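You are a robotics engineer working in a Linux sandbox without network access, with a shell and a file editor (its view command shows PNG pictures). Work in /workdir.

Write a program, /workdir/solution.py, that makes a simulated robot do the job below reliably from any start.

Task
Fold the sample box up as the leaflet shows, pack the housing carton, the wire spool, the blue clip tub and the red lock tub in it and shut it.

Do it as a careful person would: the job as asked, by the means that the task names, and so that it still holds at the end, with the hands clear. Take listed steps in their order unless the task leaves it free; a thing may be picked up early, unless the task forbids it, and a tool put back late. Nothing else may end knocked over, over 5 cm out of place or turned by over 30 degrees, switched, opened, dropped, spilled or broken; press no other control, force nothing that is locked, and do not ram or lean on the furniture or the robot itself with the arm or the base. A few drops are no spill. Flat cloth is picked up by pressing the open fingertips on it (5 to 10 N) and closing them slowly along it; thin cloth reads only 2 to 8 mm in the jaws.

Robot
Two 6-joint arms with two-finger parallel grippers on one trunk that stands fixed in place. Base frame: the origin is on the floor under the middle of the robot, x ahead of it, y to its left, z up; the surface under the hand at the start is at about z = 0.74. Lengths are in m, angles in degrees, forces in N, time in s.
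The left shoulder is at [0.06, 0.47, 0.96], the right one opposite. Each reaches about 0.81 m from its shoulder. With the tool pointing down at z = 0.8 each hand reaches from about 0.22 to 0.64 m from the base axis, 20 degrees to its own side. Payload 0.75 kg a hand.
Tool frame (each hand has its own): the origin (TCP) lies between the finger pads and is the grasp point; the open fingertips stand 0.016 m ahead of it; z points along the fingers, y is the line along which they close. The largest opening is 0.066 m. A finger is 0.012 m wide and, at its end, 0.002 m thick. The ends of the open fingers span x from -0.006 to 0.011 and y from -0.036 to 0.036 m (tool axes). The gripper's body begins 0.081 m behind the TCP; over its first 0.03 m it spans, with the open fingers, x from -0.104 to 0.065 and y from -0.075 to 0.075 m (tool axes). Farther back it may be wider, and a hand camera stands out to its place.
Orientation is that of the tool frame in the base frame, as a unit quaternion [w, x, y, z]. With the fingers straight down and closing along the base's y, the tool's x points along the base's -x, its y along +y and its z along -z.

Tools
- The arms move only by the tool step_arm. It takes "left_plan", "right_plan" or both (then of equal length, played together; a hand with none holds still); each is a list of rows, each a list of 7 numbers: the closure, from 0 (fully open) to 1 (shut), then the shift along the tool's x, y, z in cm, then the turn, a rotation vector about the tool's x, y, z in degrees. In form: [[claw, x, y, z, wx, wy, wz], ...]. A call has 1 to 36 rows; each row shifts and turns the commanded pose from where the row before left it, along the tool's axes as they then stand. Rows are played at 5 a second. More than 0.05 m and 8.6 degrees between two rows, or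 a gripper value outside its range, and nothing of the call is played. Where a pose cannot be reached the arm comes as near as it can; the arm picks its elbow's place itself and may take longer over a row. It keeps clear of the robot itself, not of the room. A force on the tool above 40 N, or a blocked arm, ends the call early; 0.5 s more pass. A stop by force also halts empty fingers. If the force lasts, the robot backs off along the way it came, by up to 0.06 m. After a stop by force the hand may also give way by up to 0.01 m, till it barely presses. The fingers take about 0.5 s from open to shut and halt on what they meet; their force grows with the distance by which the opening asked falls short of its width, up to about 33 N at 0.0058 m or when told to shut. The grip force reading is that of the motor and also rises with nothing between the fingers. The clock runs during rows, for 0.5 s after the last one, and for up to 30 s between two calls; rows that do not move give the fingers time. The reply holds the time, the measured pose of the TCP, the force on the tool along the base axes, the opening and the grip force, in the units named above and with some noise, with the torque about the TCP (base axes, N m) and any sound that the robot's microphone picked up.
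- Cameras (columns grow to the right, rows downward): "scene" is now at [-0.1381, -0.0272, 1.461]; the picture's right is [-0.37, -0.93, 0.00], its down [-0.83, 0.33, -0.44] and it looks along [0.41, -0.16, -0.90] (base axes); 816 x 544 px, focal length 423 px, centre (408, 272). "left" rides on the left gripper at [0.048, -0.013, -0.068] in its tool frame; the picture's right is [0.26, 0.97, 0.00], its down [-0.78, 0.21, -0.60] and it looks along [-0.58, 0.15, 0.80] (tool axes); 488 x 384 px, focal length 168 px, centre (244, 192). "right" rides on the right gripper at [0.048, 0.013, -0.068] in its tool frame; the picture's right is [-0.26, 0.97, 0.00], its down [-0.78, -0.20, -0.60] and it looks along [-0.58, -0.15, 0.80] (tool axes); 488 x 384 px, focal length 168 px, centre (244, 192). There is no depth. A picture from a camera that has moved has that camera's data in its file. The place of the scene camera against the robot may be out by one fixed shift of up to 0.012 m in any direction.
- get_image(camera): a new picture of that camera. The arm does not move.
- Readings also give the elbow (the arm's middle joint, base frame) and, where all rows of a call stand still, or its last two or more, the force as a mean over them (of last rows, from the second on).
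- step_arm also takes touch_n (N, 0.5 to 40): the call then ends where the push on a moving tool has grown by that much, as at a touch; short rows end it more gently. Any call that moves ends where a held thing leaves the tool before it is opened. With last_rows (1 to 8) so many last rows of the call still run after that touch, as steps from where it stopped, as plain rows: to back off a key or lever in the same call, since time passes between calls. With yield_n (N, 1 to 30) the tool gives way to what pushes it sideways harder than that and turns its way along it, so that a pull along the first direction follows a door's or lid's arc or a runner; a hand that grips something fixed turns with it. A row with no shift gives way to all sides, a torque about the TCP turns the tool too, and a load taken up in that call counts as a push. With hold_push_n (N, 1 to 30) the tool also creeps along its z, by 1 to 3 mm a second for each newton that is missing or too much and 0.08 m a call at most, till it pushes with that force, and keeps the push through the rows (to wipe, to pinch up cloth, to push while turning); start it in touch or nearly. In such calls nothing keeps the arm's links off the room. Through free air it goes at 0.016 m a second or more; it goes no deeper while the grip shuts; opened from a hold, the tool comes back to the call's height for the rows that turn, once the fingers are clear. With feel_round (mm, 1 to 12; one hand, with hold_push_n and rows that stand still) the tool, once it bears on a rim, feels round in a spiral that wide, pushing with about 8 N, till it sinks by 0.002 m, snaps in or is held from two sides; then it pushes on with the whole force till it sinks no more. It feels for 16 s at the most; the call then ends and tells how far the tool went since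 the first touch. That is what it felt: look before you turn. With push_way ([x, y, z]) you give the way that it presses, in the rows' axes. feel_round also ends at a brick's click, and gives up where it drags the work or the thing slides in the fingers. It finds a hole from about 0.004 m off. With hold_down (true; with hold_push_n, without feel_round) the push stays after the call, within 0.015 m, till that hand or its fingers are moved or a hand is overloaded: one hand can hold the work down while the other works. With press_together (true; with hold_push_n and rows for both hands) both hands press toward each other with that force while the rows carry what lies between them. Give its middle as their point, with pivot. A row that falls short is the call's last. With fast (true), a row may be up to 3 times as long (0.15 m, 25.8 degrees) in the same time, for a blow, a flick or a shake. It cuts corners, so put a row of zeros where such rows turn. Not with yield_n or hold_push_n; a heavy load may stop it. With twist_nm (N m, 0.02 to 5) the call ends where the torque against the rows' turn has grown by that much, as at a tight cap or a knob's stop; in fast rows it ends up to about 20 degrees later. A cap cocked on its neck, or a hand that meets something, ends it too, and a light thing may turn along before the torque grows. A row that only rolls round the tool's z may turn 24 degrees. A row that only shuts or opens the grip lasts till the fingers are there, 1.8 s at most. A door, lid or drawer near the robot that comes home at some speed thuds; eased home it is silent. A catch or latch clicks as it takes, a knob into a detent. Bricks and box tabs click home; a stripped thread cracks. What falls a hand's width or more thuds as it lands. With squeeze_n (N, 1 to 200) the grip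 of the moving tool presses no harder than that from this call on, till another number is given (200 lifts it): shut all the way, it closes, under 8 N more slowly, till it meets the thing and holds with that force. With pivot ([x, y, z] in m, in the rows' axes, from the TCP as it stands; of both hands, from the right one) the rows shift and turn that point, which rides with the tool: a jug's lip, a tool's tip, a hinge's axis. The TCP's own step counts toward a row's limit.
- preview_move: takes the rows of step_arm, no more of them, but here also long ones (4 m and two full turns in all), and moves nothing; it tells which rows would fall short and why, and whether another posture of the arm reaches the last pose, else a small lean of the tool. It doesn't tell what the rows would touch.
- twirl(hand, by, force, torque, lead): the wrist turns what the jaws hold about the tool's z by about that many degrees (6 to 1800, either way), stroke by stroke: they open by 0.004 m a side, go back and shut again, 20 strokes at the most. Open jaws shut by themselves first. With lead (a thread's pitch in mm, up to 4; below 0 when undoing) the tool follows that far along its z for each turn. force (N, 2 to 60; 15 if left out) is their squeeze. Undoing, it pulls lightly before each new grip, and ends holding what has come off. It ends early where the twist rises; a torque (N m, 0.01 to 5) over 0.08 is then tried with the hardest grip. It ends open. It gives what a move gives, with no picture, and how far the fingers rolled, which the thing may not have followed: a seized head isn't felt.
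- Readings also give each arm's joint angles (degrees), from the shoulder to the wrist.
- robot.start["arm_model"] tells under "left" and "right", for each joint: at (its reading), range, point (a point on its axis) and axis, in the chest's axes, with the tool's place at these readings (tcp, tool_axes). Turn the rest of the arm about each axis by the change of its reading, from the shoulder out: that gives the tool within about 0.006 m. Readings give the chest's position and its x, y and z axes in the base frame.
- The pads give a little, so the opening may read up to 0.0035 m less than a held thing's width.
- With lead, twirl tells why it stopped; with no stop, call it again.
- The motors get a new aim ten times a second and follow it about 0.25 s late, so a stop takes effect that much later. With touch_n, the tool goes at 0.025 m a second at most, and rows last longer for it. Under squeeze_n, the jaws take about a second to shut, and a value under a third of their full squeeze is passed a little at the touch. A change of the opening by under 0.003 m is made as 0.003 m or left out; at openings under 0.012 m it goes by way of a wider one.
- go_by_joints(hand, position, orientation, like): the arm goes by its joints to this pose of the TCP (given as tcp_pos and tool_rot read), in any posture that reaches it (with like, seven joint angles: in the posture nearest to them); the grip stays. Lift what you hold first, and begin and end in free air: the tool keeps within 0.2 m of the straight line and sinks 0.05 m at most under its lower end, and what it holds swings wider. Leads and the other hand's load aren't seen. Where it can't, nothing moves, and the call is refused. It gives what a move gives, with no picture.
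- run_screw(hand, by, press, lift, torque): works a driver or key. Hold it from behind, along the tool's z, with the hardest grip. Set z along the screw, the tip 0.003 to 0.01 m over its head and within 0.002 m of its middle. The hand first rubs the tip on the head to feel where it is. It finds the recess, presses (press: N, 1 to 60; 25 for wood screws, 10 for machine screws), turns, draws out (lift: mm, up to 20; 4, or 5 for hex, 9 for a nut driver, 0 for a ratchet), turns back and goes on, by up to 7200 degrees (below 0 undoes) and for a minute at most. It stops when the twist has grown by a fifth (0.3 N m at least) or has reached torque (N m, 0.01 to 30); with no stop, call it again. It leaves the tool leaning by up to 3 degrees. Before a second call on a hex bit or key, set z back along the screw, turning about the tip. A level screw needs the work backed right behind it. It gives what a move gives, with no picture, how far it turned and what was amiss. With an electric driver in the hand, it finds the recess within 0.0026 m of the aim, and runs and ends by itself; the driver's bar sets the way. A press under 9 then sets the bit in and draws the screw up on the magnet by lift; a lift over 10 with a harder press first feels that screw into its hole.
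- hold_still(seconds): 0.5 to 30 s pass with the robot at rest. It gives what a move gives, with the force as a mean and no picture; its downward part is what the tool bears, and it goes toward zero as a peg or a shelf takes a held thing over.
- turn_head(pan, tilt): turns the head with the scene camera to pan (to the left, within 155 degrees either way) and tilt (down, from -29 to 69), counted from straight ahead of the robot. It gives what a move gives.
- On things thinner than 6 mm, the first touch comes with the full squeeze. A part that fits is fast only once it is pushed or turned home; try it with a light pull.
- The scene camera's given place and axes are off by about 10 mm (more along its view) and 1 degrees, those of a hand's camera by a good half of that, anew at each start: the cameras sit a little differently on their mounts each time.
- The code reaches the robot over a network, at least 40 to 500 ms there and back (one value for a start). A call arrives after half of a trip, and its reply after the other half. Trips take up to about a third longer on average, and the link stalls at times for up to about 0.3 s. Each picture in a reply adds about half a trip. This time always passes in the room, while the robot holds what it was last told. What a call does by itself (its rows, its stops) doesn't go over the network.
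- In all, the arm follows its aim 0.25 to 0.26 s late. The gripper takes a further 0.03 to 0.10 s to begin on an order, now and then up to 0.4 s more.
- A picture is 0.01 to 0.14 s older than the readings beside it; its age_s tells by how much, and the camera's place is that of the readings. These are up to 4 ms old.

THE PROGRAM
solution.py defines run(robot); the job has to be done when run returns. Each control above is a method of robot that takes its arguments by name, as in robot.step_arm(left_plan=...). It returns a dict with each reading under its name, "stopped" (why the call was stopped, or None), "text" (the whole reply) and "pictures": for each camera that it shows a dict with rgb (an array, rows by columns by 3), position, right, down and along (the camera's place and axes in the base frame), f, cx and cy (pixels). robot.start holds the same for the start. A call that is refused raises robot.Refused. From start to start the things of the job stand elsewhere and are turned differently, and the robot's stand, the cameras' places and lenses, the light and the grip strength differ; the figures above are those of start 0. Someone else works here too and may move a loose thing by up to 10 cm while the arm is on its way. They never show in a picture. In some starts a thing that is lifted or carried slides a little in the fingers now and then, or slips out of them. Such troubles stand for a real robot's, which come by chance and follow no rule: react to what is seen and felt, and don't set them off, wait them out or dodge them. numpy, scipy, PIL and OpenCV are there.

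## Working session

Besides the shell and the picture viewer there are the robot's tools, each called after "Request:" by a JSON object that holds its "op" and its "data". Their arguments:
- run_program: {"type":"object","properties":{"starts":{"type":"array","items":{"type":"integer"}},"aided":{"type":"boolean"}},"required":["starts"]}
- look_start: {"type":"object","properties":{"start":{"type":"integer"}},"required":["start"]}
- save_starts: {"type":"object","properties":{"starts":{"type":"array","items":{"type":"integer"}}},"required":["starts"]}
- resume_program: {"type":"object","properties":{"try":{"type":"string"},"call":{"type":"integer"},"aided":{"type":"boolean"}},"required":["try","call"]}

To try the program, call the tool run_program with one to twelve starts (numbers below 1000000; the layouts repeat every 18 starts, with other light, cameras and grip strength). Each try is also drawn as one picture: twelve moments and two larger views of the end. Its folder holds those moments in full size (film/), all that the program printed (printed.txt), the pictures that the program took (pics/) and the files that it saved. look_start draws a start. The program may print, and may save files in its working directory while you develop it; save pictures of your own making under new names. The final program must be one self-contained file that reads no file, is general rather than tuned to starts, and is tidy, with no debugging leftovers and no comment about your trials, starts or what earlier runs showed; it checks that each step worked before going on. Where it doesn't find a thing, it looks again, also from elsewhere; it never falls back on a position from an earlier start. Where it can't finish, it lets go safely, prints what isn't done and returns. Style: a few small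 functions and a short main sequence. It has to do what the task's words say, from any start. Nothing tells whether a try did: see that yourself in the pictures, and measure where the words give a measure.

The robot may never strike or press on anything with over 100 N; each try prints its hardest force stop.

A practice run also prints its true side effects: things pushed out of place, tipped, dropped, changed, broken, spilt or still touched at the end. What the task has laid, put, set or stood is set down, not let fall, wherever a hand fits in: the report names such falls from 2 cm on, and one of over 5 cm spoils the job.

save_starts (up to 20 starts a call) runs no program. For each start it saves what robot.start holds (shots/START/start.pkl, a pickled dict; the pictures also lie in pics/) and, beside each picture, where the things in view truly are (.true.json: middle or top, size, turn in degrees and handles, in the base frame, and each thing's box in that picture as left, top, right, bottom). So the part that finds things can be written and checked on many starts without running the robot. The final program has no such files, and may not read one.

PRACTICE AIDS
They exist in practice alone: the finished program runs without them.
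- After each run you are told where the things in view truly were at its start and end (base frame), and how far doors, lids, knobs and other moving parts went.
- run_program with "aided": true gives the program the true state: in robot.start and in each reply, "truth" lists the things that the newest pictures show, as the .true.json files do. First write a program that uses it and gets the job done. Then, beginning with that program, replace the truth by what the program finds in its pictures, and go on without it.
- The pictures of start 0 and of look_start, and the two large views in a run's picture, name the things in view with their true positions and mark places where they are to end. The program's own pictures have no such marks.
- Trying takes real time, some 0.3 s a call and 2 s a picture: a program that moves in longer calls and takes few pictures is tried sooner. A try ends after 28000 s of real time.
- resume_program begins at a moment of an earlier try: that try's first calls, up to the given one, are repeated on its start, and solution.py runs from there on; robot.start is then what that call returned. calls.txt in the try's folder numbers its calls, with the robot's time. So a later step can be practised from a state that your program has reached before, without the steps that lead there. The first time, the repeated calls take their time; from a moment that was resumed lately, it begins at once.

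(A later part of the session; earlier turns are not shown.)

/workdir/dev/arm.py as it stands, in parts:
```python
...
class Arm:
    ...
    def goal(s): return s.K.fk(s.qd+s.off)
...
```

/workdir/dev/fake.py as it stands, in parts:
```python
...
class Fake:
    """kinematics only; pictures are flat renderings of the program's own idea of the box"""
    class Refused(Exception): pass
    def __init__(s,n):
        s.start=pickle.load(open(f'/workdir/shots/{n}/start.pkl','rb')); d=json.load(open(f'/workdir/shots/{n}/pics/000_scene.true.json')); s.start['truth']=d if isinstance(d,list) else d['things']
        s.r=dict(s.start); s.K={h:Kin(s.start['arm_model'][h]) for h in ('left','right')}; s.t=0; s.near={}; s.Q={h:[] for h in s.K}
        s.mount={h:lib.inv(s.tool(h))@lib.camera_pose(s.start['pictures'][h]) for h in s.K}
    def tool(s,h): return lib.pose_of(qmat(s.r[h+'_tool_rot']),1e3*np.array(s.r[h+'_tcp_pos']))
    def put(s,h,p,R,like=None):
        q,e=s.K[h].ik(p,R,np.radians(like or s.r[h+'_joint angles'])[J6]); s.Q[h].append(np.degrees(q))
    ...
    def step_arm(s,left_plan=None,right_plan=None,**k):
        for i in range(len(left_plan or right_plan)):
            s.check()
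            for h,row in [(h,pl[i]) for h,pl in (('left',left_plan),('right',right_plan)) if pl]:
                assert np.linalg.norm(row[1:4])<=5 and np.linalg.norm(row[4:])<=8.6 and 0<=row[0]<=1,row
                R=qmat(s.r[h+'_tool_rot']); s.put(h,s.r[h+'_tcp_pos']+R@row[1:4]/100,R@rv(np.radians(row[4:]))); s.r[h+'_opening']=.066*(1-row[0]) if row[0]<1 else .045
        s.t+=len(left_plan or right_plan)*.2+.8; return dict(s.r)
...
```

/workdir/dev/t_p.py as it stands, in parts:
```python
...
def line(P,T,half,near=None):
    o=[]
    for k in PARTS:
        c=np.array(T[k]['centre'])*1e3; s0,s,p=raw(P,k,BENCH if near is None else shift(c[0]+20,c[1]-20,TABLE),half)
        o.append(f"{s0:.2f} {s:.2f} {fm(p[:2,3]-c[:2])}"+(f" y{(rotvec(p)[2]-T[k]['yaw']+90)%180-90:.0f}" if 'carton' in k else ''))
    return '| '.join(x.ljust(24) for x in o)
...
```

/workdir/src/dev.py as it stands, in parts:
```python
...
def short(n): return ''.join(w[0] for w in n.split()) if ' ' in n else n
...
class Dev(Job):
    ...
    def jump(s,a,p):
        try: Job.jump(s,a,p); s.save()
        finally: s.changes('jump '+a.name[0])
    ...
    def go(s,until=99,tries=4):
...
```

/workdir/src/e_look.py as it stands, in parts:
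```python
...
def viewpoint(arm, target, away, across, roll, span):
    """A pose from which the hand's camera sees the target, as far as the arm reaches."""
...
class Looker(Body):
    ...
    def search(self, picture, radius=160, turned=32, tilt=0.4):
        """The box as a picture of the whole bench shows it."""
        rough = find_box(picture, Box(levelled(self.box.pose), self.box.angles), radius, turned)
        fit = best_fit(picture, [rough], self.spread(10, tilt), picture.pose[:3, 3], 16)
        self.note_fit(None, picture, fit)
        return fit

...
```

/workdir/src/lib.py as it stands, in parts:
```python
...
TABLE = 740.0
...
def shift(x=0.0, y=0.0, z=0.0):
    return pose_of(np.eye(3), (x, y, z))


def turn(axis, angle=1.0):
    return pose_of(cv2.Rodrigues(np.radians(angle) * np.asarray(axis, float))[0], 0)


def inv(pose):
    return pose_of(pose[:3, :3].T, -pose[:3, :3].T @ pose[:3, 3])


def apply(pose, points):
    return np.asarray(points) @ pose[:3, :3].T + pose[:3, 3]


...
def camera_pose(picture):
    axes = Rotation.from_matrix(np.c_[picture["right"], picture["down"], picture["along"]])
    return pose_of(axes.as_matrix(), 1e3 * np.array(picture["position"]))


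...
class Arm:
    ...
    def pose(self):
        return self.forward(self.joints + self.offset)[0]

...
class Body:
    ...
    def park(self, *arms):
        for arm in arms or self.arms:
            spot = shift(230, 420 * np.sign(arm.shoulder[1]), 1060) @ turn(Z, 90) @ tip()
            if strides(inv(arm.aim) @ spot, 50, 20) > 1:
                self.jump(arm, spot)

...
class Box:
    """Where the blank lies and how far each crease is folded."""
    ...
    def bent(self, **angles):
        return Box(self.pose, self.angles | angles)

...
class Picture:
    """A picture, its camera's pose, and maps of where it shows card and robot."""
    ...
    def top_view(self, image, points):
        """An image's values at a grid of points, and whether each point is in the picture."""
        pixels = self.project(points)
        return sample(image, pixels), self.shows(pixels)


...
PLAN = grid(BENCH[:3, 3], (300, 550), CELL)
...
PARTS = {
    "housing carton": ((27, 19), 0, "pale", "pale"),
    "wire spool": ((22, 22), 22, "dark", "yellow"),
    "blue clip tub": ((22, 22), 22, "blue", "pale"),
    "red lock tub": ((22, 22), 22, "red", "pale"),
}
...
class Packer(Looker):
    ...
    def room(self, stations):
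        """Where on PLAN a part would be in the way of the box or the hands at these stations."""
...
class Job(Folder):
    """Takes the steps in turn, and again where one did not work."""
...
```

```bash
            return [self.box.angles[name] for name in ("back", "lid", "flap")]

        camera = arm.easiest({c: [held(*resting(), c), held(3, 0, 80, c), held(3, 0, 125, c)]
                              for c in (1, -1)})
        self.grasp(arm, lambda: held(*resting(), camera))
        self.move(arm, *[Step(held(*angles, camera)) for angles in between(resting(), (3, 0, 80), 13)])
        self.roll(arm, lambda angle: held(2, 0, angle, camera), 80, 125, 120, push=3)
        self.move(arm, *[Step(held(*angles, camera)) for angles in between((3, 0, 120), (28, 4, 72), 11)])
        self.box = self.box.bent(back=20, lid=4, flap=72)
        self.release(arm, 40)

    def swing(self, angle):
        """Turn the tray about the left hand's hold on its front wall."""
        self.move(self.left, Step(push=0))
        self.carry(self.left, levelled(self.box.pose) @ nudge([0, 0, 0, 0, 0, angle], (0, 78, 0)))
        self.move(self.left, Step(push=12, rows=2))

    def fold_lid(self):
        """Raise the back wall and fold the lid's wings and flap, the left hand holding the tray."""
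        self.inspect(self.left, 20)
        self.grasp(self.left, lambda: self.at_front(-3.4, 20, 0, 0), 3)
        if self.box.angles["back"] < 8:
            self.raise_back()
        self.move(self.left, Step(push=12, rows=2))
        if self.box.angles["far wing"] < 80:
            self.fold_wing("far wing")
        angle = np.clip((320 - apply(self.box.pose, (-82, -250, 0))[0]) / 5.7, 0, 15)
        self.swing(angle)
        if self.box.angles["near wing"] < 80:
            self.fold_wing("near wing")
        if self.box.angles["flap"] < 55:
            self.fold_flap()
        self.swing(-angle)
        folded = {"far wing": (60, 90), "near wing": (60, 90), "flap": (30, 72), "back": (12, 30)}
        self.inspect(self.right, -150, **folded)
        self.release(self.left, 30)
        need(all(self.box.angles[name] > np.mean(folded[name]) for name in list(folded)[:3]),
             "the wings and the flap do not stay folded")

    # shutting

    def poking(self, name, reach, depth, lean, camera=1, **angles):
        """The shut fingers at a panel's outer face, the hand leaning to the box's front."""
        place = apply(self.box.bent(**angles).frame(name), (reach, 0, -depth))
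        return pose_of(self.box.pose[:3, :3], place) @ turn(X, -lean) @ turn(Z, 90) @ tip(camera)

    def push_lid(self):
        """The right hand pushes the lid over; the left holds the tray, then guides the flap in."""
        left, right = self.arms

        def behind(back, lid, reach, lean, camera):
            depth = 2.5 + (154.4 - reach) * np.tan(np.radians(max(0, 102 - lean - back - lid)))
            return self.poking("lid", reach, depth, -lean, camera, back=back, lid=lid)

        def lid(leg):
            return [Step(behind(*place, camera), 0) for place in between(*way[leg:leg + 2], 7)]

        def flap(lid, angle, reach):
            return Step(self.poking("flap", reach, 2.5, 45, back=90, lid=lid, flap=angle), 0, 0, pace=8)

        rest = self.box.angles["lid"]
        way = [(self.box.angles["back"] - 5, rest, 140, 45), (50, rest, 135, 42), (88, 0, 125, 35),
               (90, 20, 100, 30), (90, 44, 55, 22), (90, 68, 55, 20), (90, 79, 55, 20)]
        camera = right.easiest({c: [behind(*place, c) for place in way] for c in (1, -1)})
        anchor, start = self.poking("top", 4, 1.5, 42), behind(*way[0], camera)
        outside = shift(*-45 * self.box.pose[:3, 1]) @ start
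        self.jump(left, shift(z=50) @ anchor)
        self.move(left, Step(gap=0), Step(anchor, pace=10), Step(push=14, rows=3))
        self.jump(right, shift(z=90) @ outside)
        self.move(right, Step(outside, 0, pace=12), Step(start, pace=10), *lid(0), *lid(1), *lid(2), *lid(3))
        self.move(left, Step(push=0, rows=2), flap(68, 55, 60))
        self.move(right, *lid(4))
        self.move(left, flap(68, 50, 24), *[flap(68, angle, 24) for angle in sweep(60, 108)])
        self.move_both({right: lid(5),
                        left: [flap(*place) for place in between((68, 108, 24), (79, 104, 20), 7)]})
        self.move(right, Step(behind(90, 84, 55, 20, camera), push=4, rows=3))
        self.move(left, flap(79, 30, 50))
        self.move(right, Step(behind(90, 88, 55, 20, camera), rows=4), Step(rows=15), Step(push=0),
                  Step(shift(z=15) @ behind(90, 88, 55, 20, camera), pace=3))
        self.unpin(right)
        self.park(right)

    def shut(self):
        """Shut the lid, press it flush with the front wall and see that it stays so."""
        left = self.left
        self.inspect(left, 20)
        if self.box.angles["lid"] < 75:
            self.push_lid()
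            self.box = self.box.bent(back=90, lid=88, flap=90)
            self.inspect(left, 20, back=(45, 90), lid=(40, 70, 88))
        need(self.box.angles["lid"] > 75, "the flap did not go in")
        seam = self.box.pose @ shift(0, 70, 48.5) @ turn(Z, 90) @ tip()
        self.move(left, Step(shift(z=45) @ seam, 14), Step(seam, pace=5), Step(push=8, rows=3),
                  Step(rows=25), Step(push=0), Step(shift(z=15) @ seam, pace=3), Step(shift(z=70) @ seam, 60))
        self.inspect(left, 20, lid=(70, 90))
        need(self.box.angles["lid"] > 82, "the lid does not stay shut")
E
cat > h_main.py <<'E'


# ---------------------------------------------------------------- the job

# Where the box lies for the far side, the near side and all the rest: best place, least distance
# from the table's near edge, and how it moves to the left when it has to lie farther off.
STATIONS = [(350, -90, 75, -0.6), (378, -80, 102, 0.0), (330, -33, 75, 0.4)]


class Job(Folder):
    """Takes the steps in turn, and again where one did not work."""

    def plan(self):
        """Map the table and choose where the box will lie."""
        self.take_stock()
        picture = self.overview()
        things = clearance(shadow(self.box, PLAN, picture.pose[:3, 3])) < 12
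        for place in self.places(None):
            things |= distance(PLAN, place) < 48
        bare = bare_table(picture, clearance(things) < 40)
        edge = PLAN[(bare.sum(1) > 20).argmax(), 0, 0]
        self.table, self.stations = (bare | things) & (PLAN[..., 0] >= edge), []
        for (x, y, least, aside), angles in zip(STATIONS, [(70, 0), (70, 70), (70, 70)]):
            farther = max(0, edge + least - x)
            self.stations.append(Box(lying(x + farther, y + aside * farther, 0),
                                     dict(zip(["far side", "near side"], angles))))

    def recover(self, creases):
        """Let go, find the box again and see how far these creases are folded."""
        self.let_go()
        if creases:
            picture = self.overview()
            self.box = Box(levelled(self.search(picture).model.pose), self.box.angles)
            arm = self.left if creases[0] == "front" else self.right
            self.jump(arm, self.box.pose @ shift(-70, -150 * (creases[0] == "back"), 200) @ turn(Z, 90) @ tip())
            picture = self.picture(arm)
            for name in creases * 2:
                boxes = [self.box.bent(**{name: angle}) for angle in range(0, 91, 18)] + [self.box]
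                fit = best_fit(picture, boxes, self.spread(6, 0.4, [name]), arm.pose[:3, 3], 24)
                self.box = Box(levelled(fit.model.pose), fit.model.angles)
            self.note_fit(arm, picture, fit)

    def attempt(self, step, station=None, creases=()):
        """Do a step with the box at its station and the way clear, in up to four tries."""
        for tries in range(4):
            try:
                if tries:
                    self.recover(creases)
                if station is not None:
                    self.take_stock()
                    self.clear_way(self.stations[station:])
                    self.bring(self.stations[station].pose)
                return step()
            except Trouble as trouble:
                print("Trouble:", trouble)
        raise Trouble("too many tries")


def steps(job):
    """The job's steps: what each is for, how it is done, where, and which creases it bends."""
    front_ears, back_ears = ["far front ear", "near front ear"], ["near back ear", "far back ear"]
    return [
        ("find the box", lambda: job.calibrate(VIEWS)),
        ("find the parts", job.plan),
        ("fold up the far side", lambda: job.fold_side("far side", -55, -1, job.stations[1].pose),
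         0, ["far side"]),
        ("fold up the near side", lambda: job.fold_side("near side", 45, 1, job.stations[2].pose),
         1, ["near side"]),
        ("measure the box again", lambda: job.calibrate(VIEWS[1:5]), 2),
        ("fold in the front ears", lambda: job.fold_ears(job.left, front_ears, job.right, -200),
         2, front_ears),
        ("fold in the back ears", lambda: job.fold_ears(job.right, back_ears, job.left, 160),
         2, back_ears),
        ("fold and lock the front wall", job.fold_front, 2, ["front", "top", "inner"]),
        ("fold the back wall, the wings and the flap", job.fold_lid,
         2, ["back", "lid", "far wing", "near wing", "flap"]),
        ("pack the parts", job.pack, 2),
        ("shut the lid", job.shut, 2, ["back", "lid", "flap"]),
    ]


def run(robot):
    job = Job(robot, robot.start)
    robot.turn_head(pan=0, tilt=58)
    to_do = steps(job)
    try:
        while to_do:
            job.attempt(*to_do[0][1:])
            to_do.pop(0)
        print("The box is folded, packed and shut.")
    except Trouble:
        print("Not done:", "; ".join(step[0] for step in to_do))
    job.let_go()
    with suppress(Trouble):
        job.park()
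E
rm f_fold.py; cat > mk.sh <<'E'
#!/bin/bash
# mk.sh [experiment file]: development build
cd /workdir/src; cat a_base.py b_arm.py c_box.py d_see.py d2_find.py e_look.py f_pack.py g_fold.py h_main.py > lib.py; (echo "import sys; sys.dont_write_bytecode=True; sys.path.insert(0,'/workdir/src'); from dev import *"; cat "${@:-/dev/null}") > ../solution.py; python3 -B -c "import dev"
E
cat > dev.py <<'E'
from lib import *
import lib,pickle,sys,os,shutil,glob,traceback,time
NAMES={'right side':'near side','left side':'far side','right front ear':'near front ear','left front ear':'far front ear','right back ear':'near back ear','left back ear':'far back ear','front wall':'front','wall top':'top','inner wall':'inner','back wall':'back','lid':'lid','lid flap':'flap','left lid wing':'far wing','right lid wing':'near wing'}
np.set_printoptions(suppress=True,precision=1,linewidth=200)
def short(n): return ''.join(w[0] for w in n.split()) if ' ' in n else n
fm=lambda v,d=0:','.join(f'{x:.{d}f}' for x in v)
class Link:
    def __init__(s,robot,owner): s.r,s.o,s.Refused=robot,owner,robot.Refused
    def __getattr__(s,k):
        def f(**a):
            s.o.n+=1; r=getattr(s.r,k)(**a); s.o.learn(r); return r
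        return f
class Dev(Job):
    def __init__(s,robot,resume=None):
        s.out=open('out.txt','w'); s.states={}; shutil.copy('/workdir/src/lib.py','lib_copy.txt'); s.scores=[]
        if resume:
            best=None
            for f in glob.glob(f'/workdir/runs/{resume}*/state.pkl'):
                S=pickle.load(open(f,'rb')); t=min(S,key=lambda t:abs(t-robot.start['time'])); e=abs(t-robot.start['time'])
                if best is None or e<best[0]: best=e,S,t
            _,S,t=best; s.states={k:v for k,v in S.items() if k<=t}
            vars(s).update(pickle.loads(S[t])); s.robot=Link(robot,s); s.say('resumed at',t,robot.start['time']); s.shown={}; s.learn(robot.start)
            if 'left_tcp_pos' in robot.start:
                for a in s.arms: a.read(robot.start)
        else:
            s.truth=Box(lying(0,0,0)); s.tilt=0; s.shown={}; s.n=0; s.things={}; s.stage=0; s.learn(robot.start); Job.__init__(s,Link(robot,s),robot.start); s.robot.turn_head(pan=0,tilt=58)
    def say(s,*a): print(s.n,*a,file=s.out,flush=True)
    def learn(s,r):
        s.truth=Box(s.truth.pose,s.truth.angles); s.time=r.get('time',0) or getattr(s,'time',0); s.aided=bool(r.get('truth')) or getattr(s,'aided',False)
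        for x in r.get('truth') or []:
            if x['name']=='sample box': s.truth.pose=lying(x['centre'][0]*1e3,x['centre'][1]*1e3,x['yaw']+180); s.tilt=(round(x['centre'][2]*1e3-741.5),x['tilt'])
            elif x['name'][11:] in NAMES: s.truth.angles[NAMES[x['name'][11:]]]=x['now']
            else: s.things[x['name']]=x
    def save(s):
        s.states[s.time]=pickle.dumps({k:v for k,v in vars(s).items() if k not in('out','states','robot','brightest','table')}|{'brightest':{}}|({'table':s.table} if hasattr(s,'table') else {}))
    def flush(s): pickle.dump(s.states,open('state.pkl','wb'))
    def jump(s,a,p):
        try: Job.jump(s,a,p); s.save()
        finally: s.changes('jump '+a.name[0])
    def changes(s,tag=None):
        b=s.truth; now={short(k):round(v) for k,v in b.angles.items()}; now['@']=fm([*b.pose[:2,3],rotvec(b.pose)[2]])+(str(s.tilt) if s.tilt and (abs(s.tilt[0])>1 or s.tilt[1]) else '')
        for k in PARTS:
            if k in s.things: t=s.things[k]; now[short(k)+'@']=fm(np.array(t['centre'])*1e3-[0,0,751])+(f" tilt{t['tilt']}" if t.get('tilt') else '')
        d=' '.join(f'{k}={v}' for k,v in now.items() if (v!=s.shown.get(k) if '@' in k else abs(v-s.shown.get(k,0))>1) and not s.shown.update({k:v}))
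        if tag and d: s.say(tag,d)
        return d
    def move_both(s,plans,**k):
        try: Job.move_both(s,plans,**k); s.save()
        finally:
            f=sys._getframe(1)
            while f.f_code.co_name in('move','move_both','stroke'): f=f.f_back
            for a in plans: s.note(f.f_code.co_name,a)
    def picture(s,arm):
        p=Job.picture(s,arm); os.makedirs('d',exist_ok=True); pickle.dump(dict(pose=p.pose,tool=arm.pose,gains=s.gains[arm.name],box=s.box,truth=s.truth,tilt=s.tilt,gap=arm.opening,things=s.things,parts=s.parts),open(f'd/{s.n:03d}_{arm.name}.pkl','wb')); return p
    def note_fit(s,arm,picture,fit):
        m=fit.model; who=arm.name[0] if arm else 'scene'
        if not isinstance(m,Box): s.say('fingers',f's{fit.support:.2f}',fm(twist_of(m.pose),1))
        elif s.aided:
            d=inv(s.truth.pose)@m.pose; s.say('fit',who,f's{fit.support:.2f}',fm(d[:3,3],1),fm(rotvec(d),1),*[f'{short(k)}={v:.0f}/{s.truth.angles[k]:.0f}' for k,v in m.angles.items() if abs(v-s.truth.angles[k])>4])
        else: s.say('fit',who,f's{fit.support:.2f}',fm([*m.pose[:3,3],rotvec(m.pose)[2]]),*[f'{short(k)}={v:.0f}' for k,v in m.angles.items() if v>2])
    def note_part(s,name,pose):
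        t=s.things.get(name); s.say('part',short(name),f's{SC[-1]:.2f}',None if pose is None else fm(pose[:2,3]-(np.array(t['centre'][:2])*1e3 if t else 0),1),f"y{(rotvec(pose)[2]-t['yaw']+90)%180-90:.0f}" if t and pose is not None and 'carton' in name else '')
    def choose_grip(s,arm,name,goal):
        p,h=Job.choose_grip(s,arm,name,goal); s.say('grip',arm.name[0],short(name),fm(p[:2,3]),'->',fm(goal[:2,3]),'lean',fm(np.degrees(np.arcsin(h[:2,2])))); return p,h
    def note(s,tag,a):
        Bi=inv(s.truth.pose if s.aided else s.box.pose); p=apply(Bi@a.pose,(3.4,0,16)); e=p-apply(Bi@a.aim,(3.4,0,16))
        ex=[l for l in s.reply['text'].split('\n') if any(w in l for w in('sound','click','thud','hear','stopped in','out of reach'))]
        r=Bi[:3,:3]@rotvec(a.pose@inv(a.aim))
        s.say(tag[:8],a.name[0],fm(p),'e',fm(e),*(['r',fm(r)] if np.abs(r).max()>1.5 else []),f'g{a.opening:.0f}/{a.grip:.0f} F{np.linalg.norm(s.reply[a.name+"_contact_force"]):.0f}',s.changes(),*[x[:70] for x in ex])
    def let_go(s): s.say('LET GO'); Job.let_go(s)
    def go(s,until=99,tries=4):
        S=steps(s)
        def loud(*a):
            tb=traceback.extract_tb(sys.exc_info()[2]); s.say('TROUBLE',*a[1:],'<'.join(f.name for f in tb[::-1][1:5])); print(s.n,S[s.stage][0],':',*a[1:]); s.troubles+=1
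            if s.troubles>=tries: raise SystemError('enough')
        lib.print=loud; s.troubles=0
        try:
            while s.stage<min(until,len(S)):
                s.say('=====',s.stage,S[s.stage][0],round(s.time)); s.save(); s.attempt(*S[s.stage][1:]); s.stage+=1; s.flush()
                if s.stage in(1,5):
                    for a in s.arms: s.say(a.name,np.degrees(a.offset),twist_of(a.mount@inv(a.given_mount),a.mount[:3,3]))
                if s.stage==2: s.say('stations',*[fm(b.pose[:2,3]) for b in s.stations])
            s.let_go(); s.park(); print('done',s.stage,round(s.time))
        except (Trouble,SystemError) as e: print('failed',s.stage,e)
        finally: s.flush(); s.changes('end')
SC=[0]
def match_part(*a,f=lib.match_part):
    r=f(*a); SC.append(r[0]); return r
lib.match_part=match_part
def run(robot): Dev(robot).go(tries=3)
E
bash mk.sh
```

```text
(no output)
```

```bash
cd /workdir/src; wc -l *.py; cat ../solution.py; tail -3 dev.py; python3 -B -c "import dev; print('ok')"
```

```text
   107 a_base.py
   213 b_arm.py
   152 c_box.py
   101 d2_find.py
   184 d_see.py
    90 dev.py
   162 e_look.py
   156 f_pack.py
   413 g_fold.py
    95 h_main.py
  1583 lib.py
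  3256 total
import sys; sys.dont_write_bytecode=True; sys.path.insert(0,'/workdir/src'); from dev import *
    r=f(*a); SC.append(r[0]); return r
lib.match_part=match_part
def run(robot): Dev(robot).go(tries=3)
ok
```

```bash
cd /workdir/dev; cat > dry2.py <<'E'
# dry run of the whole job on the planner's own beliefs: dry2.py START...
import sys,os,pickle,json,time
from fake import *
import dev
from dev import *
class Dry(Dev):
    def calibrate(s,v):
        if not s.stays:
            s.box=Box(s.truth.pose); s.stays=[1]; d=s.robot.r.start['pictures']['scene']; P=Picture(d,camera_pose(d),s.gains['scene'])
            f=s.search(P,60,8,1.2); P.pose=s.box.pose@inv(f.model.pose)@P.pose; s.P=P
            s.parts={k:shift(*np.array(s.things[k]['centre'][:2])*1e3,TABLE)@turn(Z,s.things[k]['yaw']) for k in PARTS}; s.first=dict(s.parts); s.aided=False; s.learn=lambda r:None
        for arm in s.arms[::-1]:
            ok=0
            for x,y,*view in v:
                try: s.jump(arm,viewpoint(arm,apply(s.box.pose,(x,y,0)),*view)); ok+=1
                except Trouble: pass
            if ok<len(v): s.notes.append(f'{arm.name[0]}views{ok}')
            s.park(arm)
    def save(s): pass
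    def flush(s): pass
    def overview(s): s.park(); return s.P
    def take_stock(s): s.park()
    def glance(s,arm,slid=0,**g):
        if 'back' in g and len(g)==1: return True
        s.box=s.box.bent(**{k:(v[-1] if k!='back' or 'lid' in g else v[0]) for k,v in g.items()}); return True
    def spot(s,*a): return 0
    def holds(s,*a): pass
    def pick(s,arm,name,goal):
        s.robot.r.width=2e-3*PARTS[name][0][1]-.002; r=Job.pick(s,arm,name,goal); s.moves.append((r[0][:3,3],goal[:3,3])); s.notes.append(f"{arm.name[0]}{short(name)}{np.degrees(np.arccos(-r[1][2,2])):.0f}"+('t' if abs(r[1][0,2])>.01 else '')); return r
    def flip(s,arm,name,*a):
        s.robot.r.width=.045; Job.flip(s,arm,name,*a)
ims=[]
os.makedirs('/tmp/f',exist_ok=True); os.chdir('/tmp/f')
for n in map(int,sys.argv[1:]):
    t=time.time(); F=Fake(n); D=Dry(F); D.notes=[]; D.moves=[]; D.go(tries=1); print(n,round(F.t),'s',*D.notes,'|',*[f'{k[0]}:{k[2]}={v}' for k,v in F.near.items()],f'cpu {time.time()-t:.0f}',flush=True)
    im=(255*(np.clip(D.P.top_view(D.P.rgb,PLAN)[0],0,255)/255)**.8).astype('u1')[...,::-1].copy(); im[D.table]=im[D.table]*.8+[0,40,0]
    D.box=Box(D.truth.pose); r=D.room(D.stations); im[r]=im[r]*.8+[0,0,50]
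    im=cv2.resize(im[::-1,::-1],None,fx=2,fy=2); px=lambda p:(int((550-p[1])*.4),int((750-p[0])*.4))
    for a,b in D.moves[:-4]: cv2.line(im,px(a),px(b),(255,255,0),1); cv2.circle(im,px(b),9,(255,255,0),2)
    cv2.putText(im,str(n),(4,20),0,.7,(0,255,255),2); cv2.imwrite(f'/tmp/f/{n:02d}.png',im)
E
sed -i "s/if row\[0\]<1 else .045/if row[0]<1 else getattr(s,'width',.045)/" fake.py
sed -i "s/s.r=dict(s.start);/s.r=dict(s.start)|{'text':'','stopped':None};/" fake.py
timeout 500 python3 dry2.py 17 2>&1 | tail -20
```

```text
done 11 0
17 643 s lbct0 lbct12 lrlt12 lws22 lhc0 | flip:plat=6 take_wall:plat=5 roll:hands=19 lift_front:hands=22 stroke:hands=14 unpin:hands=9 cpu 8
```

```bash
cd /workdir/dev; (timeout 550 python3 dry2.py 0 1 2 3 4 5 6 7 8 > /tmp/a.txt 2>&1 &) ; timeout 550 python3 dry2.py 9 10 11 12 13 14 15 16 > /tmp/b.txt 2>&1; sleep 15; cat /tmp/a.txt /tmp/b.txt | grep -v '^done' | sed 's/flip:plat=[0-9]* take_wall:plat=[0-9]*//; s/roll:hands=[0-9]* lift_front:hands=[0-9]* stroke:hands=[0-9]* unpin:hands=[0-9]*//'; cat > plans.py <<'E'
import cv2,numpy as np
ims=[cv2.imread(f'/tmp/f/{n:02d}.png') for n in range(18)]; ims+=[ims[0]*0]*2
cv2.imwrite('/workdir/v/a.png',np.vstack([np.hstack(ims[i:i+4]) for i in range(0,20,4)]))
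E
python3 plans.py
```

```text
222 pack the parts : a finger came down on the blue clip tub
failed 9 enough
0 561 s lrlt0 lhc12 lws22 rbct22 | calibrate:hands=1   cpu 8
1 648 s lws0 lbct0 lbct12 lrlt22 lws0 lhc0 |   cpu 8
98 fold up the far side : the parts could not be cleared away
failed 2 enough
2 239 s lviews5 lbct22 lhc0 lhc0 lhc0 lhc0 lhc0 lhc0 lhc0 lhc0 lhc0 lhc0 lhc0 | cpu 4
3 661 s lhc0 lbct0 lbct12 lrlt12 lws22 lhc0 |   cpu 9
4 644 s lhc0 lbct12 lrlt12 lws0 lhc0 |   cpu 8
5 675 s lws0 lbct0 lrlt0 lbct12 lrlt12 lws0 lhc0 |   cpu 8
6 660 s lrlt0 lws12 lbct12 lrlt12 lws0 lhc0 |   cpu 8
29 fold up the far side : the housing carton is out of reach
failed 2 enough
7 60 s lrlt0 lws0 | cpu 2
8 625 s lbct12 lrlt22 lws0 lhc0 |   cpu 8
31 fold up the far side : a finger came down on the wire spool
failed 2 enough
9 65 s lviews5 lbct0 lhc0 | cpu 2
10 673 s lws0 lrlt0 lbct0 lbct12 lrlt12 lws0 lhc0 | calibrate:plat=5   cpu 8
99 fold up the far side : the parts could not be cleared away
failed 2 enough
11 222 s lws0 lbct12 lrlt0 lrlt0 lrlt0 lrlt0 lrlt0 lrlt0 lrlt0 lrlt0 lrlt0 lrlt0 | cpu 3
12 661 s lrlt0 lbct0 lbct12 lrlt12 lws0 lhc0 |   cpu 9
13 693 s lrlt0 lhc0 lws12 lbct22 lbct22 lrlt12 lws12 lhc0 |   cpu 9
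228 pack the parts : a finger came down on the wire spool
failed 9 enough
14 583 s lrlt0 lbct0 lws22 lbct12 lrlt12 |   cpu 8
15 624 s lbct12 lrlt12 lws12 lhc0 |   cpu 8
33 fold up the far side : a finger came down on the blue clip tub
failed 2 enough
16 69 s lhc0 lws12 | calibrate:hands=17 cpu 2[ WARN:0@0.020] global loadsave.cpp:275 findDecoder imread_('/tmp/f/08.png'): can't open/read file: check file path/integrity
Traceback (most recent call last):
  File "/workdir/dev/plans.py", line 3, in <module>
    cv2.imwrite('/workdir/v/a.png',np.vstack([np.hstack(ims[i:i+4]) for i in range(0,20,4)]))
                                              ~~~~~~~~~^^^^^^^^^^^^
ValueError: all the input arrays must have same number of dimensions, but the array at index 0 has 1 dimension(s) and the array at index 1 has 3 dimension(s)
```

View /workdir/v/a.png

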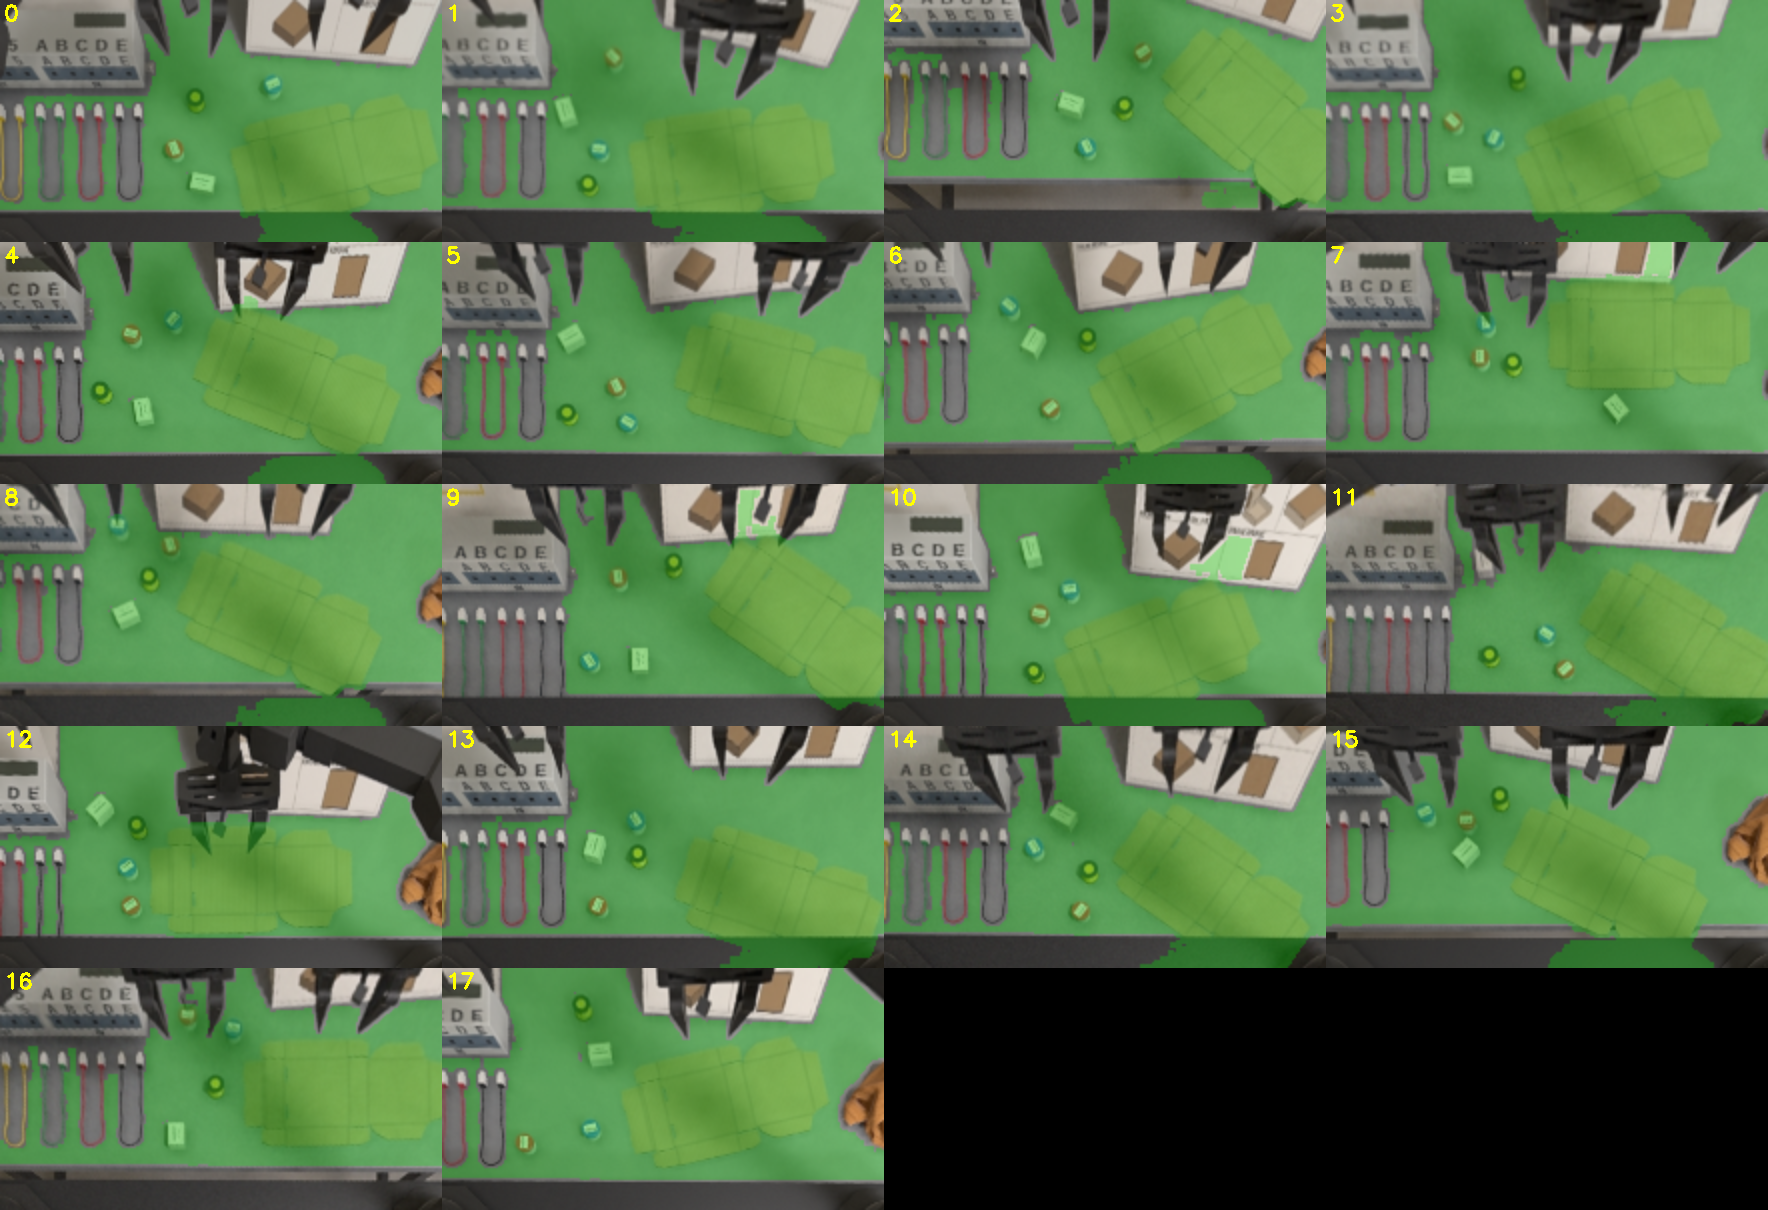

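```bash
cd /workdir/dev; python3 plans.py
```

```text
(no output)
```

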